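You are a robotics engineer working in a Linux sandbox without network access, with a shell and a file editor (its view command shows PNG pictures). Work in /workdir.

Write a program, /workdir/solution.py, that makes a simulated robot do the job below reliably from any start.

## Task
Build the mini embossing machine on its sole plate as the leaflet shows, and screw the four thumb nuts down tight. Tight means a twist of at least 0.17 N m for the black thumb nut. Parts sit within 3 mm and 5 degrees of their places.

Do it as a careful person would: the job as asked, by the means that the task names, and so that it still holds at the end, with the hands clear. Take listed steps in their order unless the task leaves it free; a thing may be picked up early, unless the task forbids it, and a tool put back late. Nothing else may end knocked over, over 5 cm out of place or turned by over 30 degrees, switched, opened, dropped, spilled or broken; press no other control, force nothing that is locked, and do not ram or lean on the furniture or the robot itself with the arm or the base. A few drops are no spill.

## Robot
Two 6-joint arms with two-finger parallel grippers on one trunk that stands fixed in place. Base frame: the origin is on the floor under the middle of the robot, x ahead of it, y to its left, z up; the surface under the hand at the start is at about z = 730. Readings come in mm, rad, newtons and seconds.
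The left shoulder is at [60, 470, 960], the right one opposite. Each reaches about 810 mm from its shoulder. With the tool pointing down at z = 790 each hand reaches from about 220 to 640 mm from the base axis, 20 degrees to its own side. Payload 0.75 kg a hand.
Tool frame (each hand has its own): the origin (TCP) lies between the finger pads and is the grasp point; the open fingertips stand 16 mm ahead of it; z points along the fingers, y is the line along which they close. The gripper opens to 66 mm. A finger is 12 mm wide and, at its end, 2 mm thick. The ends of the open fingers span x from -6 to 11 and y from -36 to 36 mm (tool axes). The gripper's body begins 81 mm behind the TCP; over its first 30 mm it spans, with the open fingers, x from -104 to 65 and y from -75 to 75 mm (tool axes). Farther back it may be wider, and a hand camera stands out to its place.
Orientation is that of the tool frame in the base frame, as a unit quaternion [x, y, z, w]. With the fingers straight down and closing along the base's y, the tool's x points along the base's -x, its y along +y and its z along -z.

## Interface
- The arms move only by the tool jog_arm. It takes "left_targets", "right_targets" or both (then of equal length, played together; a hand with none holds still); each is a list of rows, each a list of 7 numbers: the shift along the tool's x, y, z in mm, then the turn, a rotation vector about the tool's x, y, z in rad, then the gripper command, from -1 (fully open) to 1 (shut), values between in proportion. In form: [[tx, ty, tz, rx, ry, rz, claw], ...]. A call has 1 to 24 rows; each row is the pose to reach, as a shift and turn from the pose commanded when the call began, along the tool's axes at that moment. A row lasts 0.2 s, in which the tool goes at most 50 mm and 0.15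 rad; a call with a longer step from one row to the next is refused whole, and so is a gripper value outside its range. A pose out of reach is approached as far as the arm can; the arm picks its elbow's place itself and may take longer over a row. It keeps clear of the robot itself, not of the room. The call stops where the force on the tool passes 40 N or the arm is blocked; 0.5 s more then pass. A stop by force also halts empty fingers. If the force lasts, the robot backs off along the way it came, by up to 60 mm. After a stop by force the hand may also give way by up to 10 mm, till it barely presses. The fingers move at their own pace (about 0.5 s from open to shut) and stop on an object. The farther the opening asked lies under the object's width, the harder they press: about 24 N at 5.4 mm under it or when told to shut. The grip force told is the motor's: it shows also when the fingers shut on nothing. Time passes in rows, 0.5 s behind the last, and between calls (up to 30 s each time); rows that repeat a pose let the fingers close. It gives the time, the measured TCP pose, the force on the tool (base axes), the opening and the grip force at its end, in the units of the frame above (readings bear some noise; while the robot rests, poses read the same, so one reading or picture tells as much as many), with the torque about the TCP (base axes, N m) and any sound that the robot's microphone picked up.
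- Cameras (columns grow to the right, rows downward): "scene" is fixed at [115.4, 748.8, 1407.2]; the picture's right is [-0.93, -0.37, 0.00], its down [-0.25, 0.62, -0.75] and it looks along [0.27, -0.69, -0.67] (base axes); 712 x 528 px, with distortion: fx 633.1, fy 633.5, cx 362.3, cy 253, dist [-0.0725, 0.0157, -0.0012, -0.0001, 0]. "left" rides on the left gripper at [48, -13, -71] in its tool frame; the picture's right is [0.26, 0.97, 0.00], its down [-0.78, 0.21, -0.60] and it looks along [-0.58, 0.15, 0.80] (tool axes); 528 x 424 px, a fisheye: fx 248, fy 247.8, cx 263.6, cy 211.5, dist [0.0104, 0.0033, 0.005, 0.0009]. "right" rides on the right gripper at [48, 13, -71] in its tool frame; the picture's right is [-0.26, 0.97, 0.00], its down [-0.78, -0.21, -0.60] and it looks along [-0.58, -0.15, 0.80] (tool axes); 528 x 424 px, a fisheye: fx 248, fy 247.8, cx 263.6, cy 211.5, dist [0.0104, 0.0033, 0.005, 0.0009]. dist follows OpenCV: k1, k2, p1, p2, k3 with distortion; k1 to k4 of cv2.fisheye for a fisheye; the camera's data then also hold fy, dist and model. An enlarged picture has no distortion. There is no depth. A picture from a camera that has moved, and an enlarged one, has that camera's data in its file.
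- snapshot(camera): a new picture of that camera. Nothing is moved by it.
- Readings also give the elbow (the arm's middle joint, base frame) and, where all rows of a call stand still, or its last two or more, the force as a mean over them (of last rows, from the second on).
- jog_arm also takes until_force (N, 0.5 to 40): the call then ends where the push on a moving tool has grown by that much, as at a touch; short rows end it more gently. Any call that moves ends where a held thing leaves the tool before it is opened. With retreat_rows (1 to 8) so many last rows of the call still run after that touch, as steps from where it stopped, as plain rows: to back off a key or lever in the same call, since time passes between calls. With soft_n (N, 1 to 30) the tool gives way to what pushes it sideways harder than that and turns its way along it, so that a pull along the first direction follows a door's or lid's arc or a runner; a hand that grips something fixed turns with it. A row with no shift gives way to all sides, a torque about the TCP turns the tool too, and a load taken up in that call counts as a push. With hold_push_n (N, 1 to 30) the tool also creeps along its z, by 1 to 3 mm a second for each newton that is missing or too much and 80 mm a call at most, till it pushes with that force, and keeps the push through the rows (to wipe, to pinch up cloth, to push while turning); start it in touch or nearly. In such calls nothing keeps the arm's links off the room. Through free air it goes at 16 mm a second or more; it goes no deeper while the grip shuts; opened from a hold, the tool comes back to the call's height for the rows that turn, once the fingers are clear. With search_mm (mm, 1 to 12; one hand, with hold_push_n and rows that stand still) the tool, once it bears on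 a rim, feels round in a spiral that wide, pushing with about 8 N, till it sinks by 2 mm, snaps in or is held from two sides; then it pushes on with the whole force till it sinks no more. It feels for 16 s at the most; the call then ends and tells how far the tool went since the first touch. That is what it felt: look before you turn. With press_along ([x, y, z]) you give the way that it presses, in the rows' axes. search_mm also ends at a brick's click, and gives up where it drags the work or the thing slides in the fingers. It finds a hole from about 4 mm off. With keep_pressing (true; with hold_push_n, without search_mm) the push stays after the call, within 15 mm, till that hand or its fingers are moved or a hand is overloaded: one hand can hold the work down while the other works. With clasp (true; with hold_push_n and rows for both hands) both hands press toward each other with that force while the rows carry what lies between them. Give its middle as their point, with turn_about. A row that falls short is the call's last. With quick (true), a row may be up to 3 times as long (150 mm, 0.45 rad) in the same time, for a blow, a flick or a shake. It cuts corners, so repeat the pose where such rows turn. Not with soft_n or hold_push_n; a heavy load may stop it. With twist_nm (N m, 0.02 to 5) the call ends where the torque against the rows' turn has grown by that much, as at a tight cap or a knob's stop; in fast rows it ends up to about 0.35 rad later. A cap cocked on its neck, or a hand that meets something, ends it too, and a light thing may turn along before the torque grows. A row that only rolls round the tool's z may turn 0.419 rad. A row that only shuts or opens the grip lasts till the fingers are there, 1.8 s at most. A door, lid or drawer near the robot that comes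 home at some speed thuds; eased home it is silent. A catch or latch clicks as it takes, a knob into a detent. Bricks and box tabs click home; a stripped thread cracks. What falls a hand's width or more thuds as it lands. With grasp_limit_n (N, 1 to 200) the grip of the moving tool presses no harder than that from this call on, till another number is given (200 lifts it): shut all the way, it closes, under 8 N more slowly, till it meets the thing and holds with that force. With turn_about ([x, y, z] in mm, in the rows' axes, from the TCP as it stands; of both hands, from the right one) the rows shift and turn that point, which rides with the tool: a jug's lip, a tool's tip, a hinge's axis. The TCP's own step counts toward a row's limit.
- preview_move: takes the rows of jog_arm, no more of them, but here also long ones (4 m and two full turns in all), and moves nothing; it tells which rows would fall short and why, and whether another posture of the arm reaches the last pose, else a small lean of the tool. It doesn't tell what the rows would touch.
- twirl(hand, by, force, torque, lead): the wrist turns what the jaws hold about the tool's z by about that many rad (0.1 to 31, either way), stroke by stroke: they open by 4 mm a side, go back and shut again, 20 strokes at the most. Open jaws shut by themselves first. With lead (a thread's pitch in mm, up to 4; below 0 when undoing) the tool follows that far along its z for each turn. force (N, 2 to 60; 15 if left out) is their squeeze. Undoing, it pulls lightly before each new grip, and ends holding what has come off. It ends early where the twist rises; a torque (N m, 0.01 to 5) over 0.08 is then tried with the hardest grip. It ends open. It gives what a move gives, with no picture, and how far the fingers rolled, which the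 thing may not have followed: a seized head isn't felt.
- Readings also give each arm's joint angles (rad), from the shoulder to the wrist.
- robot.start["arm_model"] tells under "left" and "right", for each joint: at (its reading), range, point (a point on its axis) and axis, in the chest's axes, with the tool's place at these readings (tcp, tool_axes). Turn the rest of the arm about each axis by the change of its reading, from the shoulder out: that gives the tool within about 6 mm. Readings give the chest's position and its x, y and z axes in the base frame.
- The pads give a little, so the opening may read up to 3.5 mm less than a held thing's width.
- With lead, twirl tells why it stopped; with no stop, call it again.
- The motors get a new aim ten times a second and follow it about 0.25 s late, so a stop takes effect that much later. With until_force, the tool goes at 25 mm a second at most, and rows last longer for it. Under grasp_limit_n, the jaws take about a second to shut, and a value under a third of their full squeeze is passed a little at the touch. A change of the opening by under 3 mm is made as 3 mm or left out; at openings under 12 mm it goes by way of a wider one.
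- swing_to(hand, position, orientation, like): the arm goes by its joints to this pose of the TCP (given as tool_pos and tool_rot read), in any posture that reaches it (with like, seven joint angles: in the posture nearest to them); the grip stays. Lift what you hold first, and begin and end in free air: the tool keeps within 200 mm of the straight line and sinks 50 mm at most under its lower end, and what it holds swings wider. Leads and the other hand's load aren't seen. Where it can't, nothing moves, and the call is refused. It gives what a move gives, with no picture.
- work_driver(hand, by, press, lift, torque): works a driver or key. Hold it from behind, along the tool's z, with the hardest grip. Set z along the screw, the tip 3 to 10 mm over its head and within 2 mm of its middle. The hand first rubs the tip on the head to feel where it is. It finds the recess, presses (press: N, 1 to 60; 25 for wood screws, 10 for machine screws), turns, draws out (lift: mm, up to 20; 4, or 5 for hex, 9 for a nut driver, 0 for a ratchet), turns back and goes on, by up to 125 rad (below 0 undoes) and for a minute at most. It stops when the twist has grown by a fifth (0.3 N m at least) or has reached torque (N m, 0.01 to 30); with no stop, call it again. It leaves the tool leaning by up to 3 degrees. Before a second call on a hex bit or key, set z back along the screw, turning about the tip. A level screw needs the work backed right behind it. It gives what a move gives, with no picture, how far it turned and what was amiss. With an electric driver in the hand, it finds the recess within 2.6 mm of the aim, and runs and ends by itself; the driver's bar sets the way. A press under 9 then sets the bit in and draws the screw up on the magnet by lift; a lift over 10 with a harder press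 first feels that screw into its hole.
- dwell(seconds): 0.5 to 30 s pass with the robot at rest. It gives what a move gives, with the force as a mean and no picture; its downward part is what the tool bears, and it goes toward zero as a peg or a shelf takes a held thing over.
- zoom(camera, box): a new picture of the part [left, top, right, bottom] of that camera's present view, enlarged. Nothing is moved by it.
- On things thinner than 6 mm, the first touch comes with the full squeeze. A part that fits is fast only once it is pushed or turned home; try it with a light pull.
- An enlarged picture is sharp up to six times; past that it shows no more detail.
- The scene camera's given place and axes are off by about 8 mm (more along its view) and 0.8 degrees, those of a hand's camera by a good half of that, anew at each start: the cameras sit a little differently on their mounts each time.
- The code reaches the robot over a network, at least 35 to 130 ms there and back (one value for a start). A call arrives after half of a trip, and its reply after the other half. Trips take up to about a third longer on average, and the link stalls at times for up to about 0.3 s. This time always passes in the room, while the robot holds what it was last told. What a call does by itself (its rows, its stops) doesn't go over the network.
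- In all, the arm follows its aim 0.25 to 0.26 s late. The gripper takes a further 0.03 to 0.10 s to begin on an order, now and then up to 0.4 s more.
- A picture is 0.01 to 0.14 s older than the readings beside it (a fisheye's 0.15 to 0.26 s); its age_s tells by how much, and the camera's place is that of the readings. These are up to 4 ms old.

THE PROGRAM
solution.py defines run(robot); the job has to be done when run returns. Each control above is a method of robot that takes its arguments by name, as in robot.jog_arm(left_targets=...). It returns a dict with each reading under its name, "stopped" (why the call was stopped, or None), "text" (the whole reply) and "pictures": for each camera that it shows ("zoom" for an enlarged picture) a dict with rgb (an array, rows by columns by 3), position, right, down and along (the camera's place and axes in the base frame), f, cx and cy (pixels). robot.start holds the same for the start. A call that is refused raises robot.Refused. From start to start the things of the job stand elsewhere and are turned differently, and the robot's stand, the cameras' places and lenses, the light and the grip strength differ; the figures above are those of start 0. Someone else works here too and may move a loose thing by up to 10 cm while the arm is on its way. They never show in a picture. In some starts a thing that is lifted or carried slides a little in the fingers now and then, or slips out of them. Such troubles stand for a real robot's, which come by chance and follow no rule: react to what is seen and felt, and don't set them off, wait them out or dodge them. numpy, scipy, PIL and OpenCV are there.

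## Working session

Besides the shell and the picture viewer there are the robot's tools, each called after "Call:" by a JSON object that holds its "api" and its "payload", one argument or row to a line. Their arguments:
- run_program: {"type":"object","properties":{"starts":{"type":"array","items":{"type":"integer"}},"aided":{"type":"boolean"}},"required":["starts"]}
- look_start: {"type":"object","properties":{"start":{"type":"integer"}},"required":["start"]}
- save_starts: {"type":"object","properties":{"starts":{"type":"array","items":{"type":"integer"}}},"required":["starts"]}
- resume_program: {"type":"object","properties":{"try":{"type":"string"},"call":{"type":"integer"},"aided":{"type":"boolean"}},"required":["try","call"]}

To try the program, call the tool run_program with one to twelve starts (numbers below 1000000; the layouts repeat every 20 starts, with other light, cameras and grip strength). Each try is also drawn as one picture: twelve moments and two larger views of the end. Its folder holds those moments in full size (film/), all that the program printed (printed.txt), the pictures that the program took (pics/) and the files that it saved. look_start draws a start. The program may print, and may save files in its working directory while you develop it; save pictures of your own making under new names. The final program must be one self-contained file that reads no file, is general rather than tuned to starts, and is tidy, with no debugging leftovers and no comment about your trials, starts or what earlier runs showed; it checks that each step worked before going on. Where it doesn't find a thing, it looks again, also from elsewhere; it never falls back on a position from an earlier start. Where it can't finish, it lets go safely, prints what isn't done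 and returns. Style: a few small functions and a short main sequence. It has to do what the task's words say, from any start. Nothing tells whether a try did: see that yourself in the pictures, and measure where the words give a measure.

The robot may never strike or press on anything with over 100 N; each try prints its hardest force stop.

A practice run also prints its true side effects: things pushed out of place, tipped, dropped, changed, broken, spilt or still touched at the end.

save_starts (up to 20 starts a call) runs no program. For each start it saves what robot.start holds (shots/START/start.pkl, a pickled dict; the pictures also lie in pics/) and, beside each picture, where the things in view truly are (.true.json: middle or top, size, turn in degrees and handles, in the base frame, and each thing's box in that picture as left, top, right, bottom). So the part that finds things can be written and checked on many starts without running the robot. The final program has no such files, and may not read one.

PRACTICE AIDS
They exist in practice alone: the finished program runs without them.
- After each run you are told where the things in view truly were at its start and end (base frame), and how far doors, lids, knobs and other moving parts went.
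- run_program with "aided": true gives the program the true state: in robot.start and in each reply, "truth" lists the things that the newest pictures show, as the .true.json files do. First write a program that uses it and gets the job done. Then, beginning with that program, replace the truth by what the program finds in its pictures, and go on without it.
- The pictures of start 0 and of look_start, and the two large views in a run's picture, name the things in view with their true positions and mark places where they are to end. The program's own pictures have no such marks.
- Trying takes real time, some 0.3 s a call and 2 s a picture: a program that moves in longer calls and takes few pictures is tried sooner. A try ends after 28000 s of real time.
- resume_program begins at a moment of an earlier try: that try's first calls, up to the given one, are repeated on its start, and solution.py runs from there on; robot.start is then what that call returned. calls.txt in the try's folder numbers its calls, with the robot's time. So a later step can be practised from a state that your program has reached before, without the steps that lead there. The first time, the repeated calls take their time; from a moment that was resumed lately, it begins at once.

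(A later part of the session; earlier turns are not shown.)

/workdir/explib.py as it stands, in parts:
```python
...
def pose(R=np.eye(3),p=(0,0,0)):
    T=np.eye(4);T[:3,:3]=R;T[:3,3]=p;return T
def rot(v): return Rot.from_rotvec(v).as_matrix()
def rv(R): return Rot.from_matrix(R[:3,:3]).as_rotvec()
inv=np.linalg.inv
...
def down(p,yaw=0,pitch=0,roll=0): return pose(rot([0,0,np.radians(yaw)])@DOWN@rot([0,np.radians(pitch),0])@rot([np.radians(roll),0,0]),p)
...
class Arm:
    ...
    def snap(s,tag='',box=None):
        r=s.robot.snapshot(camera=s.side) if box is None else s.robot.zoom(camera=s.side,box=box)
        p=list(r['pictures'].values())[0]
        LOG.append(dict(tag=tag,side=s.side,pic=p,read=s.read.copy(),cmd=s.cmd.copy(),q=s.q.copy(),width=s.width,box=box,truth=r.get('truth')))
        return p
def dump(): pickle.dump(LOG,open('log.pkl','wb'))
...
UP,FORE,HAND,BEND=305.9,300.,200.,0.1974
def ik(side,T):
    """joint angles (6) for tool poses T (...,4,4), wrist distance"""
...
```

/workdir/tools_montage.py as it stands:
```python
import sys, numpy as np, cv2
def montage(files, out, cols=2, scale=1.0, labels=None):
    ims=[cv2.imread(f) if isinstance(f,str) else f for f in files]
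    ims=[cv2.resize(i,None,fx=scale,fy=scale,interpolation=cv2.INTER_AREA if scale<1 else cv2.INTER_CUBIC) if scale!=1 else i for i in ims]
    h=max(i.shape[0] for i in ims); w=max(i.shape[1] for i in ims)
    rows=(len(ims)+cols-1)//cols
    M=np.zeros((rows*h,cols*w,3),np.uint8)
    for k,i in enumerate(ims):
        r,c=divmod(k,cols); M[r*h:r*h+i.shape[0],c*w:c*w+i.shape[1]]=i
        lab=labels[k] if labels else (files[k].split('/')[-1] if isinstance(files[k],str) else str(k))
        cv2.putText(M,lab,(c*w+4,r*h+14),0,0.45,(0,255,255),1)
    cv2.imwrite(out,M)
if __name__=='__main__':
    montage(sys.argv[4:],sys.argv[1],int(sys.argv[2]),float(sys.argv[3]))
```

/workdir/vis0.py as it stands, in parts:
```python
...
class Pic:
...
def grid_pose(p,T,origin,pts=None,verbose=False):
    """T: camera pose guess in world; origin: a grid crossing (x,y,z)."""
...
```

```bash
cd /workdir; python3 tools_montage.py tmp/m.png 2 1 start0/pics/000_scene.png start0/pics/000_left.png start0/pics/000_right.png; ls runs/003_start4/pics runs/007_start17/pics | head -120
```

```text
runs/003_start4/pics:
000_left.json
000_left.png
000_right.json
000_right.png
000_scene.json
000_scene.png
001_zoom.json
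001_zoom.png
002_zoom.json
002_zoom.png
003_zoom.json
003_zoom.png
004_zoom.json
004_zoom.png
005_zoom.json
005_zoom.png
006_zoom.json
006_zoom.png
042_right.json
042_right.png

runs/007_start17/pics:
000_left.json
000_left.png
000_right.json
000_right.png
000_scene.json
000_scene.png
005_left.json
005_left.png
011_left.json
011_left.png
017_left.json
017_left.png
019_left.json
019_left.png
025_left.json
025_left.png
027_left.json
027_left.png
033_left.json
033_left.png
036_left.json
036_left.png
040_left.json
040_left.png
042_left.json
042_left.png
046_left.json
046_left.png
049_left.json
049_left.png
053_left.json
053_left.png
055_left.json
055_left.png
059_left.json
059_left.png
064_left.json
064_left.png
065_zoom.json
065_zoom.png
069_left.json
069_left.png
070_zoom.json
070_zoom.png
```

View /workdir/tmp/m.png

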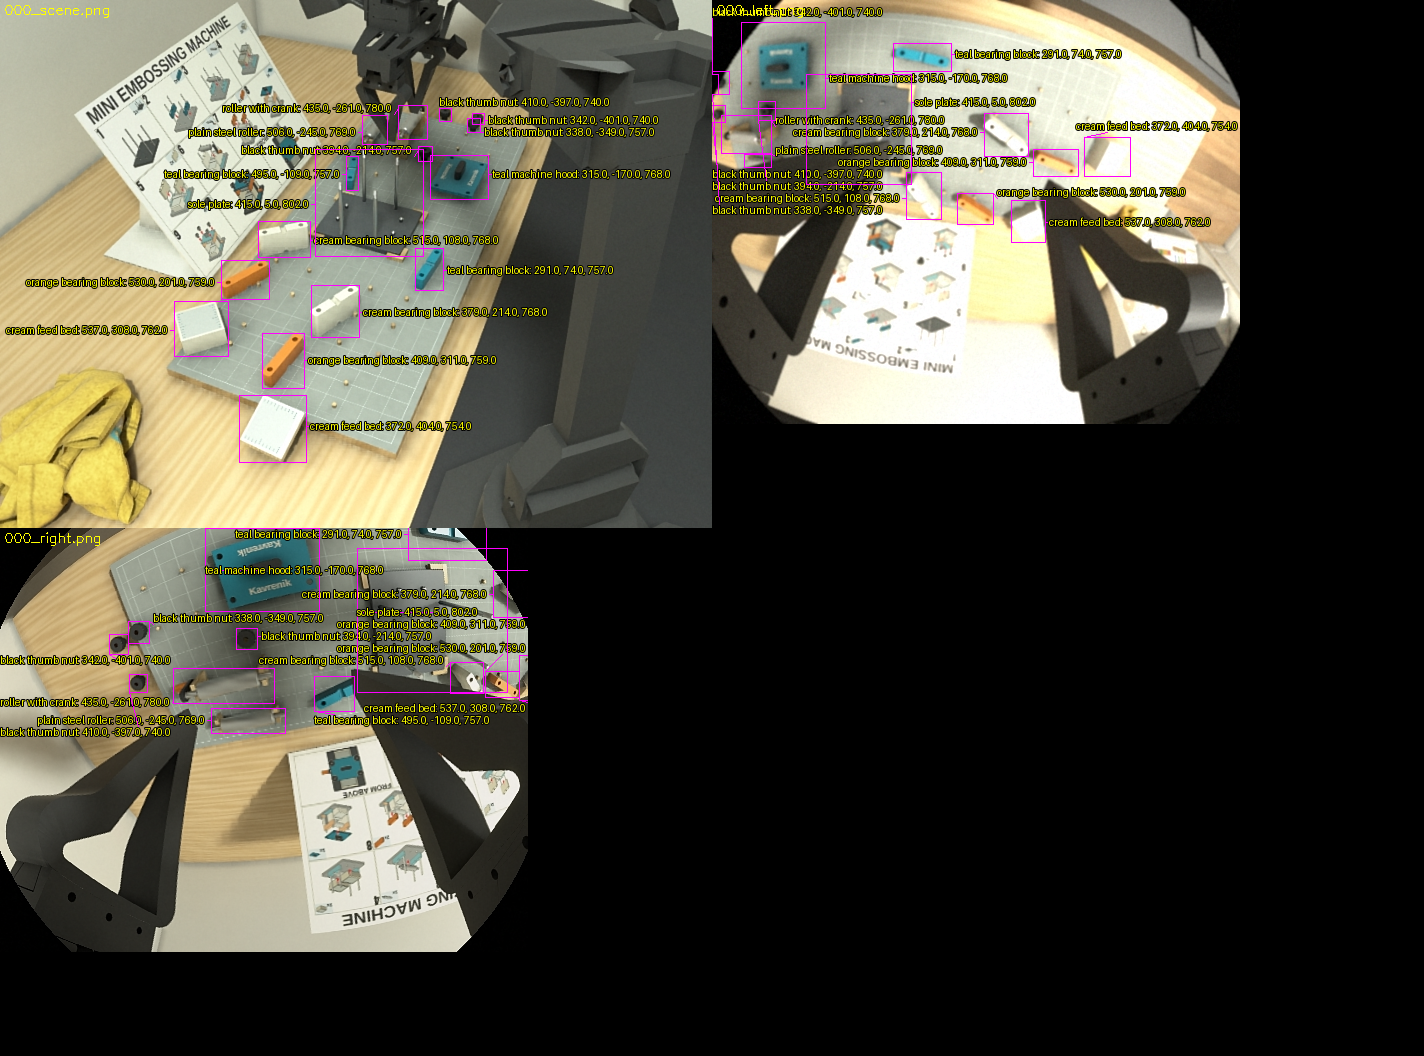

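```bash
cd /workdir; python3 tools_montage.py tmp/m.png 3 0.9 runs/003_start4/pics/00[1-6]_zoom.png; python3 tools_montage.py tmp/m2.png 2 1 runs/007_start17/pics/065_zoom.png runs/007_start17/pics/070_zoom.png
```

```text
(no output)
```

View /workdir/tmp/m.png

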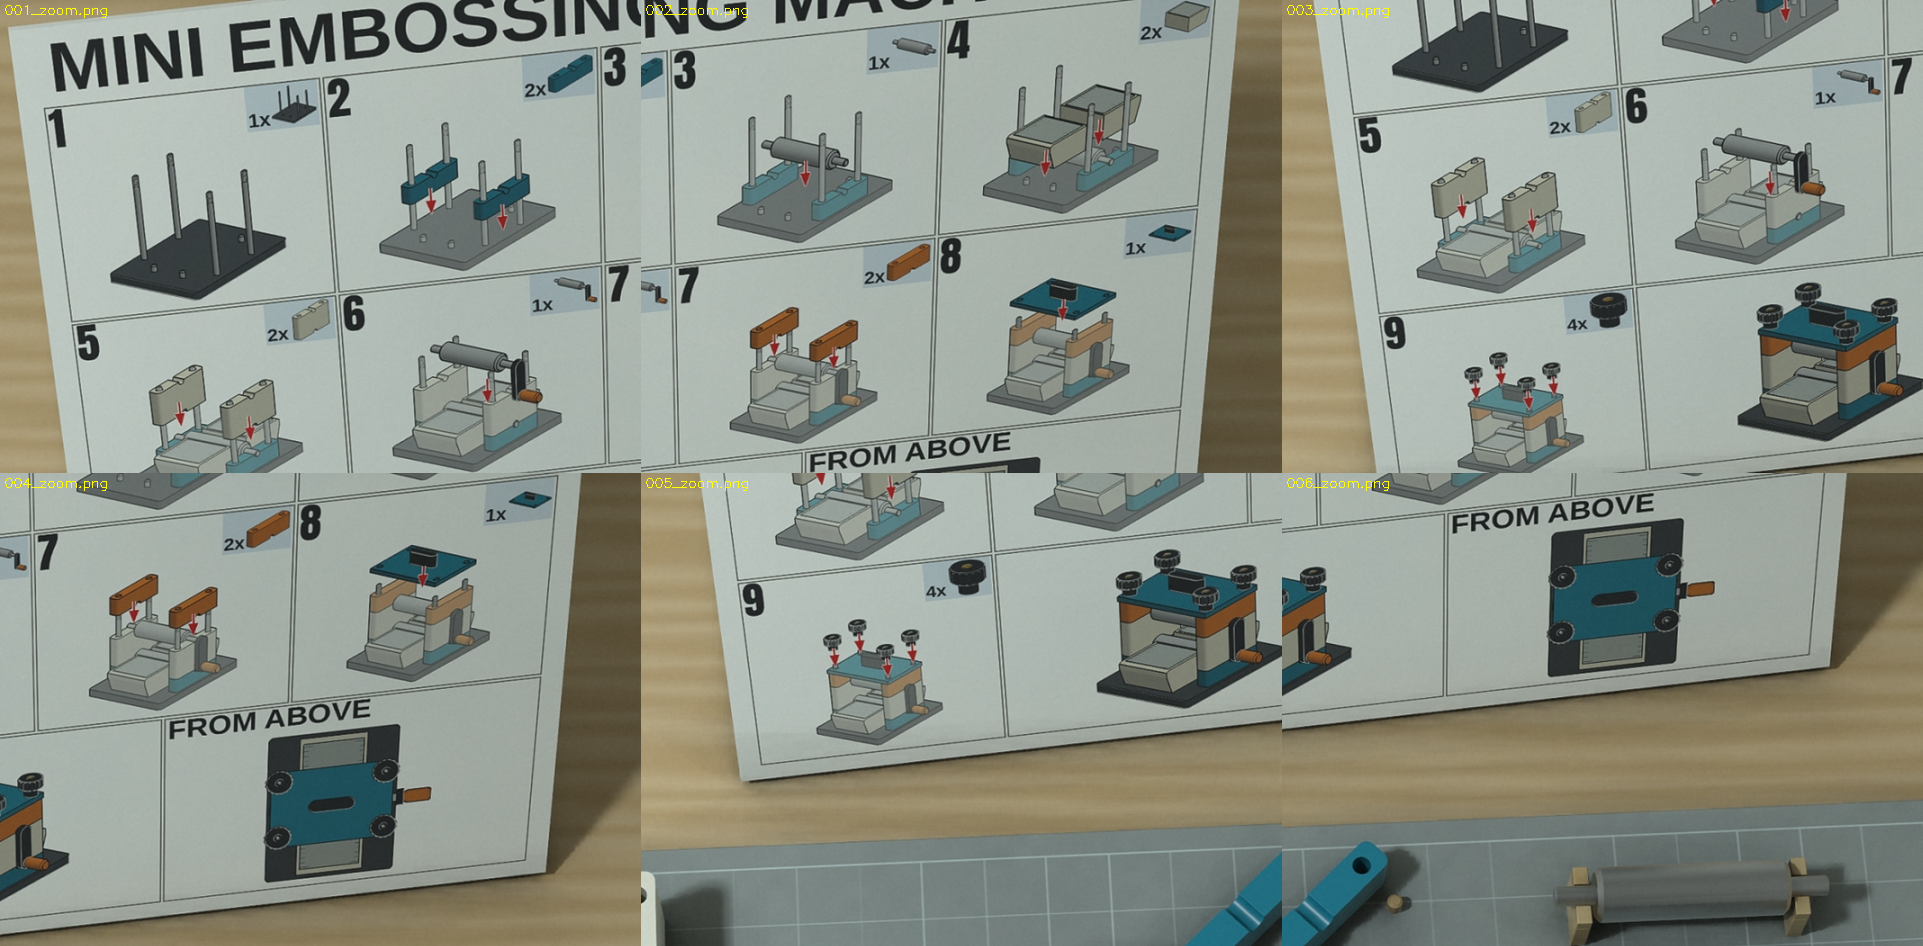

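View /workdir/tmp/m2.png

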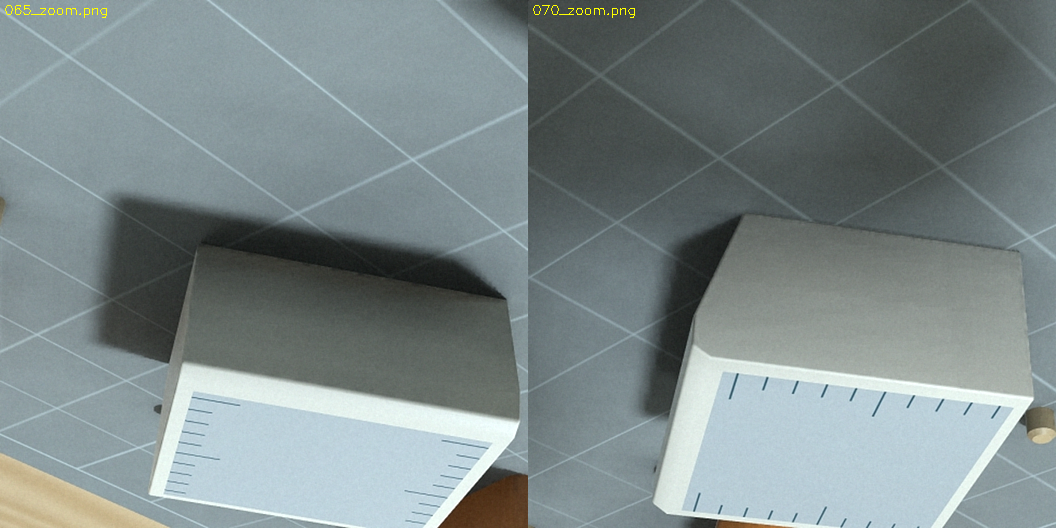

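```bash
cd /workdir; ls runs/*/log.pkl; python3 - <<'E'
import pickle,numpy as np
from explib import *
from vis0 import *
s=pickle.load(open('shots/0/start.pkl','rb'))
import pprint; pprint.pprint(s['arm_model']['left'],width=160)
print([k for k in s])
for run,org in (('004_start0',(390,5,747)),):
    L=pickle.load(open(f'runs/{run}/log.pkl','rb'))
    for i,e in enumerate(L):
        if e['box'] is not None: continue
        p=Pic(e['pic']); T,info=grid_pose(p,p.T,np.array(org,float))
        print(i,e['side'],e['tag'],e['q'][[0,1,3,4,5,6]],T[:3,3]-p.T[:3,3],np.degrees(rv(T@inv(p.T))),info['n'],round(p.T[2,3]-747),e['pic']['rgb'].mean().round(), L[i+1]['pic']['rgb'].mean().round())
E
```

```text
runs/004_start0/log.pkl
runs/005_start0/log.pkl
{'at': [0.88471, 0.17994, 0.0, 1.37323, 0.00017, 1.60134, 0.88279],
 'axis': [[0.0, 0.0, -1.0],
          [0.7737, 0.6336, 0.0],
          [0.0, 0.0, 0.0],
          [0.7737, 0.6336, 0.0],
          [-0.6335, 0.7736, -0.0177],
          [0.7737, 0.6336, -0.0002],
          [0.0083, -0.0098, 0.9999]],
 'point': [[60.0, 470.0, -48.0],
           [60.0, 470.0, 0.0],
           [60.0, 470.0, 0.0],
           [131.1, 383.1, 284.5],
           [257.8, 228.4, 288.0],
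           [321.2, 151.1, 289.8],
           [320.3, 152.1, 185.1]],
 'range': [[-3.05433, 3.05433], [-1.81514, 1.22173], [0.0, 0.0], [0.03491, 3.10669], [-3.05433, 3.05433], [-1.8326, 2.19911], [-3.05433, 3.05433]],
 'slides': [False, False, False, False, False, False, False],
 'tcp': [319.6, 153.0, 90.1],
 'tool_axes': [[-1.0, 0.001, 0.0075], [0.0011, 1.0, 0.0098], [-0.0075, 0.0098, -0.9999]]}
['stopped', 'text', 'time_s', 'left_tool_pos', 'left_tool_rot', 'left_wrist_force', 'left_moment', 'left_width', 'left_grasp_force', 'left_joint angles', 'left_elbow', 'right_tool_pos', 'right_tool_rot', 'right_wrist_force', 'right_moment', 'right_width', 'right_grasp_force', 'right_joint angles', 'right_elbow', 'chest position', 'chest axes', 'pictures', 'arm_model']
0 left plate [ 1.06  0.81  0.8  -0.    1.54  1.06] [-3.56  4.38  2.55] [-0.66 -0.74 -2.49] 2368 239 135.0 157.0
2 left plate [ 0.99  0.6   1.22 -0.    1.35  0.2 ] [1.69 2.46 2.69] [-0.55 -0.65 -2.56] 2631 223 132.0 140.0
4 left plate [ 0.85  0.6   1.23 -0.    1.35 -0.72] [ 4.36 -2.54  2.42] [-0.18 -0.57 -2.53] 1996 225 139.0 123.0
6 left plate [0.88 1.07 0.26 0.12 2.01 0.12] [2.24 2.67 1.25] [-0.97 -0.7  -2.29] 2237 261 129.0 130.0
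8 left teal [ 0.61  0.47  1.94  0.24  0.55 -1.41] [ 4.05 -2.63  3.3 ] [ 0.04 -1.19 -2.62] 1817 93 130.0 123.0
10 left cream [ 0.43  0.7   1.45  0.23  0.82 -0.83] [3.7  2.29 1.7 ] [-0.14 -1.27 -2.39] 919 102 124.0 120.0
12 left cream [ 0.67  0.67  1.56 -0.18  0.56  1.1 ] [-4.2   3.17  1.19] [ 0.36 -0.85 -2.69] 1478 99 132.0 139.0
14 left orange [ 0.28  0.84  1.38  0.56  0.61 -0.89] [-3.16  9.51 -6.35] [-4.97 -3.39  0.39] 153 54 132.0 122.0
16 left bed [ 0.15  1.04  0.9   0.24  1.09 -0.72] [ 11.78  10.92 -25.  ] [-0.61  0.77  0.56] 0 70 139.0 147.0
18 left bed [ 0.35  0.98  1.03 -0.04  0.83  1.03] [  7.23  -7.74 -25.  ] [ 0.12 15.29 -6.28] 0 73 133.0 188.0
20 left bed [ 0.47  1.22  0.44 -0.01  1.09  0.68] [ -6.6   4.  -25. ] [-0.  0. -0.] 0 100 151.0 188.0
22 left bed [ 0.31  1.22  0.51  0.35  1.04 -0.59] [ -9.4  -1.7 -25. ] [ 0.  0. -0.] 0 77 152.0 158.0
24 right hood [ 0.88  0.1   2.15 -0.    0.87 -0.16] [ 6.85 -2.27  1.56] [-1.78  0.76  0.3 ] 2282 186 113.0 154.0
26 right hood [ 1.03  0.23  1.99 -0.01  0.92  1.04] [ 4.48 -4.76  1.48] [-2.02  0.68  0.24] 1246 182 121.0 129.0
28 right rollers [0.6  0.35 1.79 0.   1.   0.59] [ 3.38 -4.45  0.45] [-1.46  1.08  0.24] 2271 185 132.0 146.0
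30 right rollers [ 0.41  0.35  1.82  0.    0.99 -0.81] [ 5.55 -0.89  0.79] [-1.37  1.13  0.31] 2430 178 134.0 146.0
32 right nut [0.26 0.31 2.2  0.01 0.65 0.24] [ 2.92 -4.34  0.64] [-0.82  1.54  0.47] 1021 110 121.0 104.0
34 right nut [-0.09  0.3   2.37  0.82  0.45 -1.88] [-18.46   1.26 -35.13] [16.93  0.02 -1.08] 240 78 136.0 103.0
numpy/_core/fromnumeric.py:3860: RuntimeWarning: Mean of empty slice.
  return _methods._mean(a, axis=axis, dtype=dtype,
numpy/_core/_methods.py:144: RuntimeWarning: invalid value encountered in scalar divide
  ret = ret.dtype.type(ret / rcount)
```

```bash
cd /workdir; cat >> explib.py <<'E'

def fk(side,q):
    q=np.asarray(q,float); sg=1 if side=='right' else -1
    def R(ax,a): return Rot.from_rotvec(np.asarray(a)[...,None]*np.eye(3)[ax]).as_matrix()
    A=R(2,sg*q[...,0])@R(1,q[...,1]+BEND-np.pi/2); B=A@R(1,q[...,2]-BEND)
    # forearm frame: x along the forearm, z up
    C=B@R(0,sg*q[...,3])@R(1,q[...,4])@R(0,sg*q[...,5])@np.array([[0,0,1.],[0,1,0],[-1,0,0]])
    T=np.zeros(q.shape[:-1]+(4,4)); T[...,3,3]=1; T[...,:3,:3]=C
    T[...,:3,3]=np.array([60,-470*sg,960.])+UP*A[...,0]+FORE*B[...,0]+HAND*C[...,2]
    return T
E
python3 - <<'E'
import pickle,numpy as np
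from explib import *
L=pickle.load(open(f'runs/004_start0/log.pkl','rb'))
for e in L[::2]:
    q=e['q'][[0,1,3,4,5,6]]; T=fk(e['side'],q); print(e['side'],T[:3,3]-e['read'][:3,3],np.degrees(rv(T@inv(e['read']))), ik(e['side'],e['read'])[0]-q, '| cmd-read',e['cmd'][:3,3]-e['read'][:3,3],np.degrees(rv(e['cmd']@inv(e['read']))))
E
```

```text
left [ 0.47 -0.28 -0.4 ] [-0.12 -0.01 -0.  ] [ 0. -0. -0. -0.  0.  0.] | cmd-read [-1.1 -0.3 -2.1] [-0.34  0.   -0.11]
left [-0.03 -0.57 -0.95] [0.11 0.13 0.01] [-0. -0.  0. -0. -0. -0.] | cmd-read [ 0.51 -0.22 14.3 ] [-1.39 -0.66  0.03]
left [ 0.61  0.15 -0.86] [ 0.08 -0.07  0.02] [ 0. -0.  0.  0.  0. -0.] | cmd-read [ 2.7 -0.5 13.3] [-1.22 -1.05  0.  ]
left [ 0.11 -0.12 -0.89] [ 0.04  0.18 -0.09] [ 0.   -0.02  0.03 -0.   -0.02 -0.  ] | cmd-read [ -5.24 -55.1   10.6 ] [ 9.76 10.38 44.03]
left [ 0.64 -0.08 -0.53] [ 0.1   0.01 -0.02] [ 0. -0.  0.  0. -0. -0.] | cmd-read [-148.32  -84.18   56.6 ] [ 9.85  9.28 44.28]
left [ 0.59 -0.01 -0.8 ] [ 0.12  0.04 -0.01] [-0. -0.  0.  0. -0. -0.] | cmd-read [-194.02    0.56   41.3 ] [10.36  9.9  44.34]
left [ 0.71 -0.07 -0.45] [-0.01  0.02 -0.06] [ 0. -0.  0. -0. -0.  0.] | cmd-read [-140.12    0.45   27.59] [10.25  9.98 44.05]
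left [ 0.66 -0.28 -0.37] [ 0.04 -0.02 -0.05] [-0. -0.  0.  0. -0. -0.] | cmd-read [-245.03   48.9    42.86] [10.35  9.87 44.15]
left [ 0.29 -0.   -0.91] [-0.02  0.04 -0.03] [ 0. -0.  0. -0. -0.  0.] | cmd-read [-317.4   53.3   61.3] [10.6   9.9  44.06]
left [ 0.21 -0.31 -0.3 ] [-0.    0.03  0.  ] [-0. -0.  0. -0. -0. -0.] | cmd-read [-266.1    69.23   45.09] [10.64  9.67 43.88]
left [ 0.32 -0.15 -0.5 ] [ 0.07 -0.07 -0.14] [-0.   -0.    0.01  0.   -0.    0.  ] | cmd-read [-163.42   90.2    18.89] [11.03  8.89 34.59]
left [ 0.46 -0.1  -0.24] [ 0.03 -0.05 -0.1 ] [ 0.   -0.01  0.01  0.   -0.    0.  ] | cmd-read [-201.5   137.32   28.19] [12.89  5.37  0.32]
right [ 0.78  0.22 -0.41] [-0.16 -0.02  0.04] [ 0. -0.  0.  0. -0. -0.] | cmd-read [-2.72 -1.39 -6.5 ] [-0.97  0.76  0.67]
right [ 0.04  0.63 -0.35] [0.1  0.09 0.  ] [ 0. -0.  0. -0.  0.  0.] | cmd-read [-1.7  1.3 -2.7] [-0.46  0.69  0.  ]
right [ 0.1   0.17 -0.37] [0.05 0.13 0.14] [ 0. -0.  0. -0. -0.  0.] | cmd-read [ 0.7 -1.5 -3.3] [-0.34  0.46 -0.  ]
right [-0.05 -0.1  -0.83] [-0.13  0.16  0.17] [-0. -0.  0.  0. -0.  0.] | cmd-read [ 0.87 -2.28  5.5 ] [ 0.11 -0.76  0.36]
right [ 0.19 -0.07 -0.54] [-0.07  0.1   0.08] [-0. -0.  0.  0. -0.  0.] | cmd-read [ 0.8 -2.3  3.4] [-0.23 -0.92 -0.57]
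right [ 0.29  0.22 -0.79] [-0.    0.06  0.08] [-0. -0.  0. -0.  0.  0.] | cmd-read [-3.73 -3.5  -4.09] [-0.36  0.8   0.08]
```

```bash
cd /workdir; cat >> explib.py <<'E'

def follow(A,poses,**kw):
    """drive through dense read-frame poses, relative to the present reading"""
    poses=list(poses)
    while poses:
        rows=[np.zeros(6)]; D=inv(A.read)@np.array(poses); V=np.c_[D[:,:3,3],Rot.from_matrix(D[:,:3,:3]).as_rotvec()]
        k=0
        while k<len(V) and len(rows)<24:
            d=V[k:]-rows[-1]; far=(np.linalg.norm(d[:,:3],axis=1)>40)|(np.linalg.norm(d[:,3:],axis=1)>.14)|(np.linalg.norm(V[k:,3:],axis=1)>2.9)
            n=far.argmax() if far.any() else len(d)
            if n==0:
                if len(rows)>1: break
                rows.append(d[0]*.2); continue
            k+=n; rows.append(V[k-1])
        r=A.rows([[*v,A.grip] for v in rows[1:]+rows[-1:]],**kw)
        poses=poses[k:]
        if r['stopped']: break
    return r
def jmove(A,T):
    q0,q1=ik(A.side,A.read)[0],ik(A.side,T)[0]
    n=int(np.abs(q1-q0).max()/.015)+2
    return follow(A,fk(A.side,np.linspace(q0,q1,n)[1:]))
def settle(A,T,n=3):
    for k in range(n):
        D=inv(A.read)@T
        if np.linalg.norm(D[:3,3])<.7 and np.linalg.norm(rv(D))<.006: break
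        m=int(max(np.linalg.norm(D[:3,3])/30,np.linalg.norm(rv(D))/.1))+1
        A.rows([[*(D[:3,3]*min(1,j/m)),*(rv(D)*min(1,j/m)),A.grip] for j in range(1,m+3)])
E
cat > solution.py <<'E'
import sys; sys.path.insert(0,'/workdir')
from explib import *
def run(robot):
    t0=time.time()
    P=np.array([t for t in robot.start['truth'] if t['name']=='sole plate'][0]['centre']); P[2]=747
    L,R=Arm(robot,'left'),Arm(robot,'right')
    rng=np.random.default_rng(1)
    print('P',P)
    for A,B,sg in ((L,R,1),(R,L,-1)):
        jmove(B,down([300,-450*sg,1030],-90*sg+90*sg))
        done=0
        while done<26:
            p=np.array([rng.uniform(P[0]-180,P[0]+50),P[1]+sg*rng.uniform(-60,330),rng.uniform(885,920)])
            lean=np.radians(rng.uniform(0,45)); az=np.arctan2(p[1]-470*sg,p[0]-60)+rng.uniform(-1.5,1.5)
            T=pose(rot(lean*np.array([np.sin(az),-np.cos(az),0]))@down([0,0,0],rng.uniform(-180,180))[:3,:3],p)
            q,d=ik(A.side,T)
            if d>590 or q[4]<.4 or q[4]>2.0 or abs(q[5])>2.9 or abs(q[3])>2: continue
            c=T@[48,-13*sg,-71,1]; a=T[:3,:3]@[-.58,.15*sg,.8]
            X=c[:3]+a*(c[2]-747)/-a[2]
            if a[2]>-.7 or not (P[0]-170<X[0]<P[0]+120 and abs(X[1]-P[1])<300): continue
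            q0=ik(A.side,A.read)[0]; path=fk(A.side,np.linspace(q0,q,20))
            pts=np.array([[0,35,16,1],[0,-35,16,1],[-110,25,-98,1],[-110,-25,-98,1],[0,76,-76,1],[0,-76,-76,1],[70,0,-80,1]]).T
            W=path@pts
            if W[:,2].min()<872 and done or W[:,0].max()>P[0]+170: continue
            jmove(A,T); settle(A,T,1); A.snap('cal'); done+=1
        A.snap('open')
        for g in (0,1):
            A.grip=g; A.rows([[0]*6+[g]]*3); A.snap('grip')
        A.grip=-1; A.rows([[0]*6+[-1]])
    dump(); print('real',time.time()-t0,'sim',L.r['time_s'],R.r['time_s'])
E
```

```text
(no output)
```

Call:
{"api": "run_program", "payload": {
  "starts": [0,17,4],
  "aided": true
}}

```text
start 0: the simulator could not run this start; take another

start 17: the simulator could not run this start; take another

start 4: the program crashed; ended at 0 s after 0 calls; force stops 0; side effects: none; picture: runs/008_start4/film.png
truly, at the start (base frame, mm): teal bearing block middle [384.0, -71.0, 757.0], turned 147.0 degrees; teal bearing block middle [604.0, -196.0, 757.0], turned 43.0 degrees; cream bearing block middle [585.0, 40.0, 768.0], turned -90.0 degrees; cream bearing block middle [386.0, 213.0, 768.0], turned 26.0 degrees; orange bearing block middle [397.0, 121.0, 759.0], turned -51.0 degrees; orange bearing block middle [484.0, 303.0, 752.0], turned 21.0 degrees; plain steel roller middle [606.0, -345.0, 769.0], turned -90.0 degrees; roller with crank middle [535.0, -361.0, 780.0], turned -90.0 degrees; cream feed bed middle [588.0, 270.0, 762.0], turned -173.0 degrees; cream feed bed middle [464.0, 204.0, 762.0], turned -79.0 degrees; teal machine hood middle [415.0, -270.0, 768.0], turned -90.0 degrees; black thumb nut middle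 [577.0, -544.0, 740.0], turned 134.0 degrees; black thumb nut middle [457.0, -403.0, 757.0], turned 107.0 degrees; black thumb nut middle [378.0, -442.0, 757.0], turned -170.0 degrees; black thumb nut middle [463.0, -502.0, 740.0], turned -50.0 degrees; embossing machine board middle [490.0, -95.0, 764.0], turned -90.0 degrees
truly, at the end (base frame, mm): teal bearing block middle [384.0, -71.0, 757.0], turned 147.0 degrees; teal bearing block middle [604.0, -196.0, 757.0], turned 43.0 degrees; cream bearing block middle [585.0, 40.0, 768.0], turned -90.0 degrees; cream bearing block middle [386.0, 213.0, 768.0], turned 26.0 degrees; orange bearing block middle [397.0, 121.0, 759.0], turned -51.0 degrees; orange bearing block middle [484.0, 303.0, 752.0], turned 21.0 degrees; plain steel roller middle [606.0, -345.0, 769.0], turned -90.0 degrees; roller with crank middle [535.0, -361.0, 780.0], turned -90.0 degrees; cream feed bed middle [588.0, 270.0, 762.0], turned -173.0 degrees; cream feed bed middle [464.0, 204.0, 762.0], turned -79.0 degrees; teal machine hood middle [415.0, -270.0, 768.0], turned -90.0 degrees; black thumb nut middle [577.0, -544.0, 740.0], turned 134.0 degrees; black thumb nut middle [457.0, -403.0, 757.0], turned 107.0 degrees; black thumb nut middle [378.0, -442.0, 757.0], turned -170.0 degrees; black thumb nut middle [463.0, -502.0, 740.0], turned -50.0 degrees; embossing machine board middle [490.0, -95.0, 764.0], turned -90.0 degrees
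Traceback (most recent call last):
  File "solution.py", line 5, in run
    P=np.array([t for t in robot.start['truth'] if t['name']=='sole plate'][0]['centre']); P[2]=747
               ~~~~~~~~~~~~~~~~~~~~~~~~~~~~~~~~~~~~~~~~~~~~~~~~~~~~~~~~~~~~^^^
IndexError: list index out of range
```

```bash
cd /workdir; ls -la --time-style=full-iso runs | tail -12; for d in runs/008*; do echo $d; ls -la --time-style=full-iso $d | head; ls $d/pics | wc -l; tail -3 $d/calls.txt; cat $d/printed.txt | tail -5; done; ps aux | head -20
```

```text
total 44
drwxr-xr-x 11 agent agent 4096 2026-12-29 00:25:29.370434305 +0000 .
drwxr-xr-x  8 agent agent 4096 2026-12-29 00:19:12.646420536 +0000 ..
drwxr-xr-x  4 agent agent 4096 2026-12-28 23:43:59.442343300 +0000 002_start0
drwxr-xr-x  4 agent agent 4096 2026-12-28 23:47:15.030350449 +0000 003_start4
drwxr-xr-x  4 agent agent 4096 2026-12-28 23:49:47.734356030 +0000 004_start0
drwxr-xr-x  4 agent agent 4096 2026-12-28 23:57:23.122372674 +0000 005_start0
drwxr-xr-x  4 agent agent 4096 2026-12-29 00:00:15.034378957 +0000 006_start17
drwxr-xr-x  4 agent agent 4096 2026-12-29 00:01:47.094382322 +0000 007_start17
drwxr-xr-x  4 agent agent 4096 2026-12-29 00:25:29.606434314 +0000 008_start0
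drwxr-xr-x  4 agent agent 4096 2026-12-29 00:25:29.674434316 +0000 008_start17
drwxr-xr-x  4 agent agent 4096 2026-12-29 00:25:33.342434450 +0000 008_start4
runs/008_start0
total 24
drwxr-xr-x  4 agent agent 4096 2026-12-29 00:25:29.606434314 +0000 .
drwxr-xr-x 11 agent agent 4096 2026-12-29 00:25:29.370434305 +0000 ..
drwxr-xr-x  2 agent agent 4096 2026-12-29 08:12:09.587457690 +0000 .link
drwxr-xr-x  2 agent agent 4096 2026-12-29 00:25:32.993922339 +0000 pics
-rw-r--r--  1 agent agent   19 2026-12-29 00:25:30.118434332 +0000 printed.txt
-rw-r--r--  1 agent agent 1638 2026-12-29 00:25:29.315879309 +0000 solution.py
8
P [415.   5. 747.]
runs/008_start17
total 24
drwxr-xr-x  4 agent agent 4096 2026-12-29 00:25:29.674434316 +0000 .
drwxr-xr-x 11 agent agent 4096 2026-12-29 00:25:29.370434305 +0000 ..
drwxr-xr-x  2 agent agent 4096 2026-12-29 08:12:09.651457693 +0000 .link
drwxr-xr-x  2 agent agent 4096 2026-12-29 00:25:33.209989556 +0000 pics
-rw-r--r--  1 agent agent   19 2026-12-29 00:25:30.098434332 +0000 printed.txt
-rw-r--r--  1 agent agent 1638 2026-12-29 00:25:29.375544365 +0000 solution.py
8
P [465.   5. 747.]
runs/008_start4
total 816
drwxr-xr-x  4 agent agent   4096 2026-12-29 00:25:33.342434450 +0000 .
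drwxr-xr-x 11 agent agent   4096 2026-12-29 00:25:29.370434305 +0000 ..
drwxr-xr-x  2 agent agent   4096 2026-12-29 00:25:33.322434449 +0000 film
-rw-r--r--  1 agent agent 809096 1970-01-01 00:00:00.000000000 +0000 film.png
drwxr-xr-x  2 agent agent   4096 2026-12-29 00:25:29.605196111 +0000 pics
-rw-r--r--  1 agent agent    504 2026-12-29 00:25:30.118434332 +0000 printed.txt
-rw-r--r--  1 agent agent   1638 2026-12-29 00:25:29.316790129 +0000 solution.py
6
  File "solution.py", line 5, in run
    P=np.array([t for t in robot.start['truth'] if t['name']=='sole plate'][0]['centre']); P[2]=747
               ~~~~~~~~~~~~~~~~~~~~~~~~~~~~~~~~~~~~~~~~~~~~~~~~~~~~~~~~~~~~^^^
IndexError: list index out of range
USER       PID %CPU %MEM    VSZ   RSS TTY      STAT START   TIME COMMAND
root         1  0.1  0.3  64792 12780 ?        S<Ll Dec28   0:59 /process_api --firecracker-init --addr 0.0.0.0:2024 --max-ws-buffer-size 32768 --block-local-connections --log-vsock-port 5002 --control-vsock-port 5001 --listen-vsock-port 2024 --tcp-readiness-only --auth-required
root         2  0.0  0.0      0     0 ?        S    Dec28   0:00 [kthreadd]
root         3  0.0  0.0      0     0 ?        S    Dec28   0:00 [pool_workqueue_release]
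root         4  0.0  0.0      0     0 ?        I<   Dec28   0:00 [kworker/R-rcu_gp]
root         5  0.0  0.0      0     0 ?        I<   Dec28   0:00 [kworker/R-sync_wq]
root         6  0.0  0.0      0     0 ?        I<   Dec28   0:00 [kworker/R-kvfree_rcu_reclaim]
root         7  0.0  0.0      0     0 ?        I<   Dec28   0:00 [kworker/R-slub_flushwq]
root         8  0.0  0.0      0     0 ?        I<   Dec28   0:00 [kworker/R-netns]
root        10  0.0  0.0      0     0 ?        I<   Dec28   0:00 [kworker/0:0H-kblockd]
root        12  0.0  0.0      0     0 ?        I    Dec28   0:00 [kworker/u8:0-events_unbound]
root        13  0.0  0.0      0     0 ?        I<   Dec28   0:00 [kworker/R-mm_percpu_wq]
root        14  0.0  0.0      0     0 ?        S    Dec28   0:00 [ksoftirqd/0]
root        15  0.0  0.0      0     0 ?        I    Dec28   0:01 [rcu_preempt]
root        16  0.0  0.0      0     0 ?        S    Dec28   0:00 [rcu_exp_par_gp_kthread_worker/0]
root        17  0.0  0.0      0     0 ?        S    Dec28   0:00 [rcu_exp_gp_kthread_worker]
root        18  0.0  0.0      0     0 ?        S    Dec28   0:00 [migration/0]
root        19  0.0  0.0      0     0 ?        I<   Dec28   0:00 [kworker/R-vmap_drain]
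root        20  0.0  0.0      0     0 ?        I<   Dec28   0:00 [kworker/R-vmap_drain_helpers]
root        21  0.0  0.0      0     0 ?        S    Dec28   0:00 [cpuhp/0]tail: cannot open 'runs/008_start0/calls.txt' for reading: No such file or directory
tail: cannot open 'runs/008_start17/calls.txt' for reading: No such file or directory
tail: cannot open 'runs/008_start4/calls.txt' for reading: No such file or directory
```

```bash
cd /workdir
cat >> explib.py <<'E'
def watchdog(seconds):
    import signal
    def stop(*a): raise SystemExit('watchdog')
    signal.signal(signal.SIGALRM,stop); signal.alarm(seconds)
PLATES={0:(415,5),8:(415,-95),3:(465,-45),12:(465,-45),4:(515,-95),18:(515,-45),**{k:(465,5) for k in (5,6,11,15,17)}}
def start_no():
    import os; return int(os.getcwd().split('start')[-1])
def true_plate(n=None): return np.array([*PLATES.get((start_no() if n is None else n)%20,(515,5)),747.])
E
cat > solution.py <<'E'
import sys; sys.path.insert(0,'/workdir')
from explib import *
def plan(side,q0,P,rng):
    sg=1 if side=='left' else -1; out=[]
    pts=np.array([[0,35,16,1],[0,-35,16,1],[-110,25,-98,1],[-110,-25,-98,1],[0,76,-76,1],[0,-76,-76,1],[70,0,-80,1]]).T
    for _ in range(6000):
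        p=np.array([rng.uniform(P[0]-180,P[0]+50),P[1]+sg*rng.uniform(-60,330),rng.uniform(900,940)])
        lean=np.radians(rng.uniform(0,45)); az=np.arctan2(p[1]-470*sg,p[0]-60)+rng.uniform(-1.5,1.5)
        T=pose(rot(lean*np.array([np.sin(az),-np.cos(az),0]))@down([0,0,0],rng.uniform(-180,180))[:3,:3],p)
        q,d=ik(side,T)
        if d>590 or q[4]<.4 or q[4]>2.0 or abs(q[5])>2.9 or abs(q[3])>2: continue
        c=T@[48,-13*sg,-71,1]; a=T[:3,:3]@[-.58,.15*sg,.8]
        X=c[:3]+a*(c[2]-747)/-a[2]
        if a[2]>-.7 or not (P[0]-170<X[0]<P[0]+120 and abs(X[1]-P[1])<300): continue
        W=fk(side,np.linspace(q0,q,20))@pts
        if W[:,2].min()<872 or W[:,0].max()>P[0]+170: continue
        out.append(T); q0=q
        if len(out)==26: break
    return out
def run(robot):
    watchdog(600)
    t0=time.time(); P=true_plate()
    L,R=Arm(robot,'left'),Arm(robot,'right')
    rng=np.random.default_rng(1)
    for A,B,sg in ((L,R,1),(R,L,-1)):
        jmove(B,down([300,-450*sg,1030]))
        for T in plan(A.side,ik(A.side,A.read)[0],P,rng):
            jmove(A,T); settle(A,T,1); A.snap('cal')
        A.snap('open')
        for g in (0,1):
            A.grip=g; A.rows([[0]*6+[g]]*3); A.snap('grip')
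        A.grip=-1; A.rows([[0]*6+[-1]])
    dump(); print('real',time.time()-t0,'sim',L.r['time_s'],R.r['time_s'])
E
timeout 120 python3 - <<'E'
import solution as s, numpy as np,time
from explib import *
for n in (0,17,4):
  for side,sg in (('left',1),('right',-1)):
    t=time.time(); print(n,side,len(s.plan(side,ik(side,down([300,450*sg,1030]))[0],true_plate(n),np.random.default_rng(1))),time.time()-t)
E
```

```text
0 left 26 0.01253366470336914
0 right 26 0.011771917343139648
17 left 26 0.012247323989868164
17 right 26 0.011644363403320312
4 left 26 0.01689291000366211
4 right 26 0.011605262756347656
```

Call:
{"api": "run_program", "payload": {
  "starts": [0,17,4]
}}

```text
start 0: the program ran to its end; ended at 328 s after 188 calls; force stops 0; side effects: none; picture: runs/009_start0/film.png
truly, at the start (base frame, mm): teal bearing block middle [291.0, 74.0, 757.0], turned -5.0 degrees; teal bearing block middle [495.0, -109.0, 757.0], turned 16.0 degrees; cream bearing block middle [515.0, 108.0, 768.0], turned -50.0 degrees; cream bearing block middle [379.0, 214.0, 768.0], turned 155.0 degrees; orange bearing block middle [530.0, 201.0, 759.0], turned -26.0 degrees; orange bearing block middle [409.0, 311.0, 759.0], turned -7.0 degrees; plain steel roller middle [506.0, -245.0, 769.0], turned -90.0 degrees; roller with crank middle [435.0, -261.0, 780.0], turned -90.0 degrees; cream feed bed middle [537.0, 308.0, 762.0], turned -135.0 degrees; cream feed bed middle [372.0, 404.0, 754.0], turned 86.0 degrees; teal machine hood middle [315.0, -170.0, 768.0], turned -90.0 degrees; black thumb nut middle [342.0, -401.0, 740.0], turned 149.0 degrees; black thumb nut middle [410.0, -397.0, 740.0], turned 100.0 degrees; black thumb nut middle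 [394.0, -214.0, 757.0], turned -91.0 degrees; black thumb nut middle [338.0, -349.0, 757.0], turned 78.0 degrees; sole plate middle [415.0, 5.0, 802.0], turned -90.0 degrees
truly, at the end (base frame, mm): teal bearing block middle [291.0, 74.0, 757.0], turned -5.0 degrees; teal bearing block middle [495.0, -109.0, 757.0], turned 16.0 degrees; cream bearing block middle [515.0, 108.0, 768.0], turned -50.0 degrees; cream bearing block middle [379.0, 214.0, 768.0], turned 155.0 degrees; orange bearing block middle [530.0, 201.0, 759.0], turned -26.0 degrees; orange bearing block middle [409.0, 311.0, 759.0], turned -7.0 degrees; roller with crank middle [435.0, -261.0, 780.0], turned -90.0 degrees; cream feed bed middle [537.0, 308.0, 762.0], turned -135.0 degrees; cream feed bed middle [372.0, 404.0, 754.0], turned 86.0 degrees; teal machine hood middle [315.0, -170.0, 768.0], turned -90.0 degrees; black thumb nut middle [342.0, -401.0, 740.0], turned 149.0 degrees; black thumb nut middle [410.0, -397.0, 740.0], turned 100.0 degrees; black thumb nut middle [394.0, -214.0, 757.0], turned -91.0 degrees; black thumb nut middle [338.0, -349.0, 757.0], turned 78.0 degrees; sole plate middle [415.0, 5.0, 802.0], turned -90.0 degrees; embossing machine board middle [390.0, 5.0, 764.0], turned -90.0 degrees
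real 296.2640326023102 sim 168.3 327.8

start 17: the program ran to its end; ended at 323 s after 188 calls; force stops 0; side effects: none; picture: runs/009_start17/film.png
truly, at the start (base frame, mm): teal bearing block middle [298.0, 76.0, 757.0], turned -10.0 degrees; teal bearing block middle [504.0, -101.0, 757.0], turned -39.0 degrees; cream bearing block middle [556.0, 114.0, 768.0], turned 14.0 degrees; cream bearing block middle [368.0, 226.0, 768.0], turned 95.0 degrees; orange bearing block middle [529.0, 356.0, 759.0], turned 107.0 degrees; orange bearing block middle [563.0, 188.0, 760.0], turned -102.0 degrees; plain steel roller middle [556.0, -245.0, 769.0], turned -90.0 degrees; roller with crank middle [485.0, -261.0, 780.0], turned -90.0 degrees; cream feed bed middle [486.0, 262.0, 762.0], turned 126.0 degrees; cream feed bed middle [328.0, 362.0, 762.0], turned -119.0 degrees; teal machine hood middle [365.0, -170.0, 768.0], turned -90.0 degrees; black thumb nut middle [384.0, -387.0, 740.0], turned 35.0 degrees; black thumb nut middle [376.0, -267.0, 757.0], turned 150.0 degrees; black thumb nut middle [493.0, -477.0, 740.0], turned 22.0 degrees; black thumb nut middle [295.0, -412.0, 740.0], turned 41.0 degrees; sole plate middle [465.0, 5.0, 802.0], turned -90.0 degrees
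truly, at the end (base frame, mm): teal bearing block middle [298.0, 76.0, 757.0], turned -10.0 degrees; teal bearing block middle [504.0, -101.0, 757.0], turned -39.0 degrees; cream bearing block middle [556.0, 114.0, 768.0], turned 14.0 degrees; cream bearing block middle [368.0, 226.0, 768.0], turned 95.0 degrees; orange bearing block middle [529.0, 356.0, 759.0], turned 107.0 degrees; orange bearing block middle [563.0, 188.0, 760.0], turned -102.0 degrees; plain steel roller middle [556.0, -245.0, 769.0], turned -90.0 degrees; roller with crank middle [485.0, -261.0, 780.0], turned -90.0 degrees; cream feed bed middle [486.0, 262.0, 762.0], turned 126.0 degrees; cream feed bed middle [328.0, 362.0, 762.0], turned -119.0 degrees; teal machine hood middle [365.0, -170.0, 768.0], turned -90.0 degrees; black thumb nut middle [384.0, -387.0, 740.0], turned 35.0 degrees; black thumb nut middle [376.0, -267.0, 757.0], turned 150.0 degrees; black thumb nut middle [493.0, -477.0, 740.0], turned 22.0 degrees; black thumb nut middle [295.0, -412.0, 740.0], turned 41.0 degrees; sole plate middle [465.0, 5.0, 802.0], turned -90.0 degrees
real 300.51953053474426 sim 169.3 323.3

start 4: the program ran to its end; ended at 277 s after 180 calls; force stops 0; side effects: none; picture: runs/009_start4/film.png
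truly, at the start (base frame, mm): teal bearing block middle [384.0, -71.0, 757.0], turned 147.0 degrees; teal bearing block middle [604.0, -196.0, 757.0], turned 43.0 degrees; cream bearing block middle [585.0, 40.0, 768.0], turned -90.0 degrees; cream bearing block middle [386.0, 213.0, 768.0], turned 26.0 degrees; orange bearing block middle [397.0, 121.0, 759.0], turned -51.0 degrees; orange bearing block middle [484.0, 303.0, 752.0], turned 21.0 degrees; plain steel roller middle [606.0, -345.0, 769.0], turned -90.0 degrees; roller with crank middle [535.0, -361.0, 780.0], turned -90.0 degrees; cream feed bed middle [588.0, 270.0, 762.0], turned -173.0 degrees; cream feed bed middle [464.0, 204.0, 762.0], turned -79.0 degrees; teal machine hood middle [415.0, -270.0, 768.0], turned -90.0 degrees; black thumb nut middle [577.0, -544.0, 740.0], turned 134.0 degrees; black thumb nut middle [457.0, -403.0, 757.0], turned 107.0 degrees; black thumb nut middle [378.0, -442.0, 757.0], turned -170.0 degrees; black thumb nut middle [463.0, -502.0, 740.0], turned -50.0 degrees; embossing machine board middle [490.0, -95.0, 764.0], turned -90.0 degrees
truly, at the end (base frame, mm): teal bearing block middle [384.0, -71.0, 757.0], turned 147.0 degrees; teal bearing block middle [604.0, -196.0, 757.0], turned 43.0 degrees; cream bearing block middle [585.0, 40.0, 768.0], turned -90.0 degrees; cream bearing block middle [386.0, 213.0, 768.0], turned 26.0 degrees; orange bearing block middle [397.0, 121.0, 759.0], turned -51.0 degrees; orange bearing block middle [484.0, 303.0, 752.0], turned 21.0 degrees; plain steel roller middle [606.0, -345.0, 769.0], turned -90.0 degrees; roller with crank middle [535.0, -361.0, 780.0], turned -90.0 degrees; cream feed bed middle [588.0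, 270.0, 762.0], turned -173.0 degrees; cream feed bed middle [464.0, 204.0, 762.0], turned -79.0 degrees; teal machine hood middle [415.0, -270.0, 768.0], turned -90.0 degrees; black thumb nut middle [577.0, -544.0, 740.0], turned 134.0 degrees; black thumb nut middle [378.0, -442.0, 757.0], turned -170.0 degrees; black thumb nut middle [463.0, -502.0, 740.0], turned -50.0 degrees; sole plate middle [515.0, -95.0, 802.0], turned -90.0 degrees; embossing machine board middle [490.0, -95.0, 764.0], turned -90.0 degrees
real 261.18845653533936 sim 123.9 277.4
```

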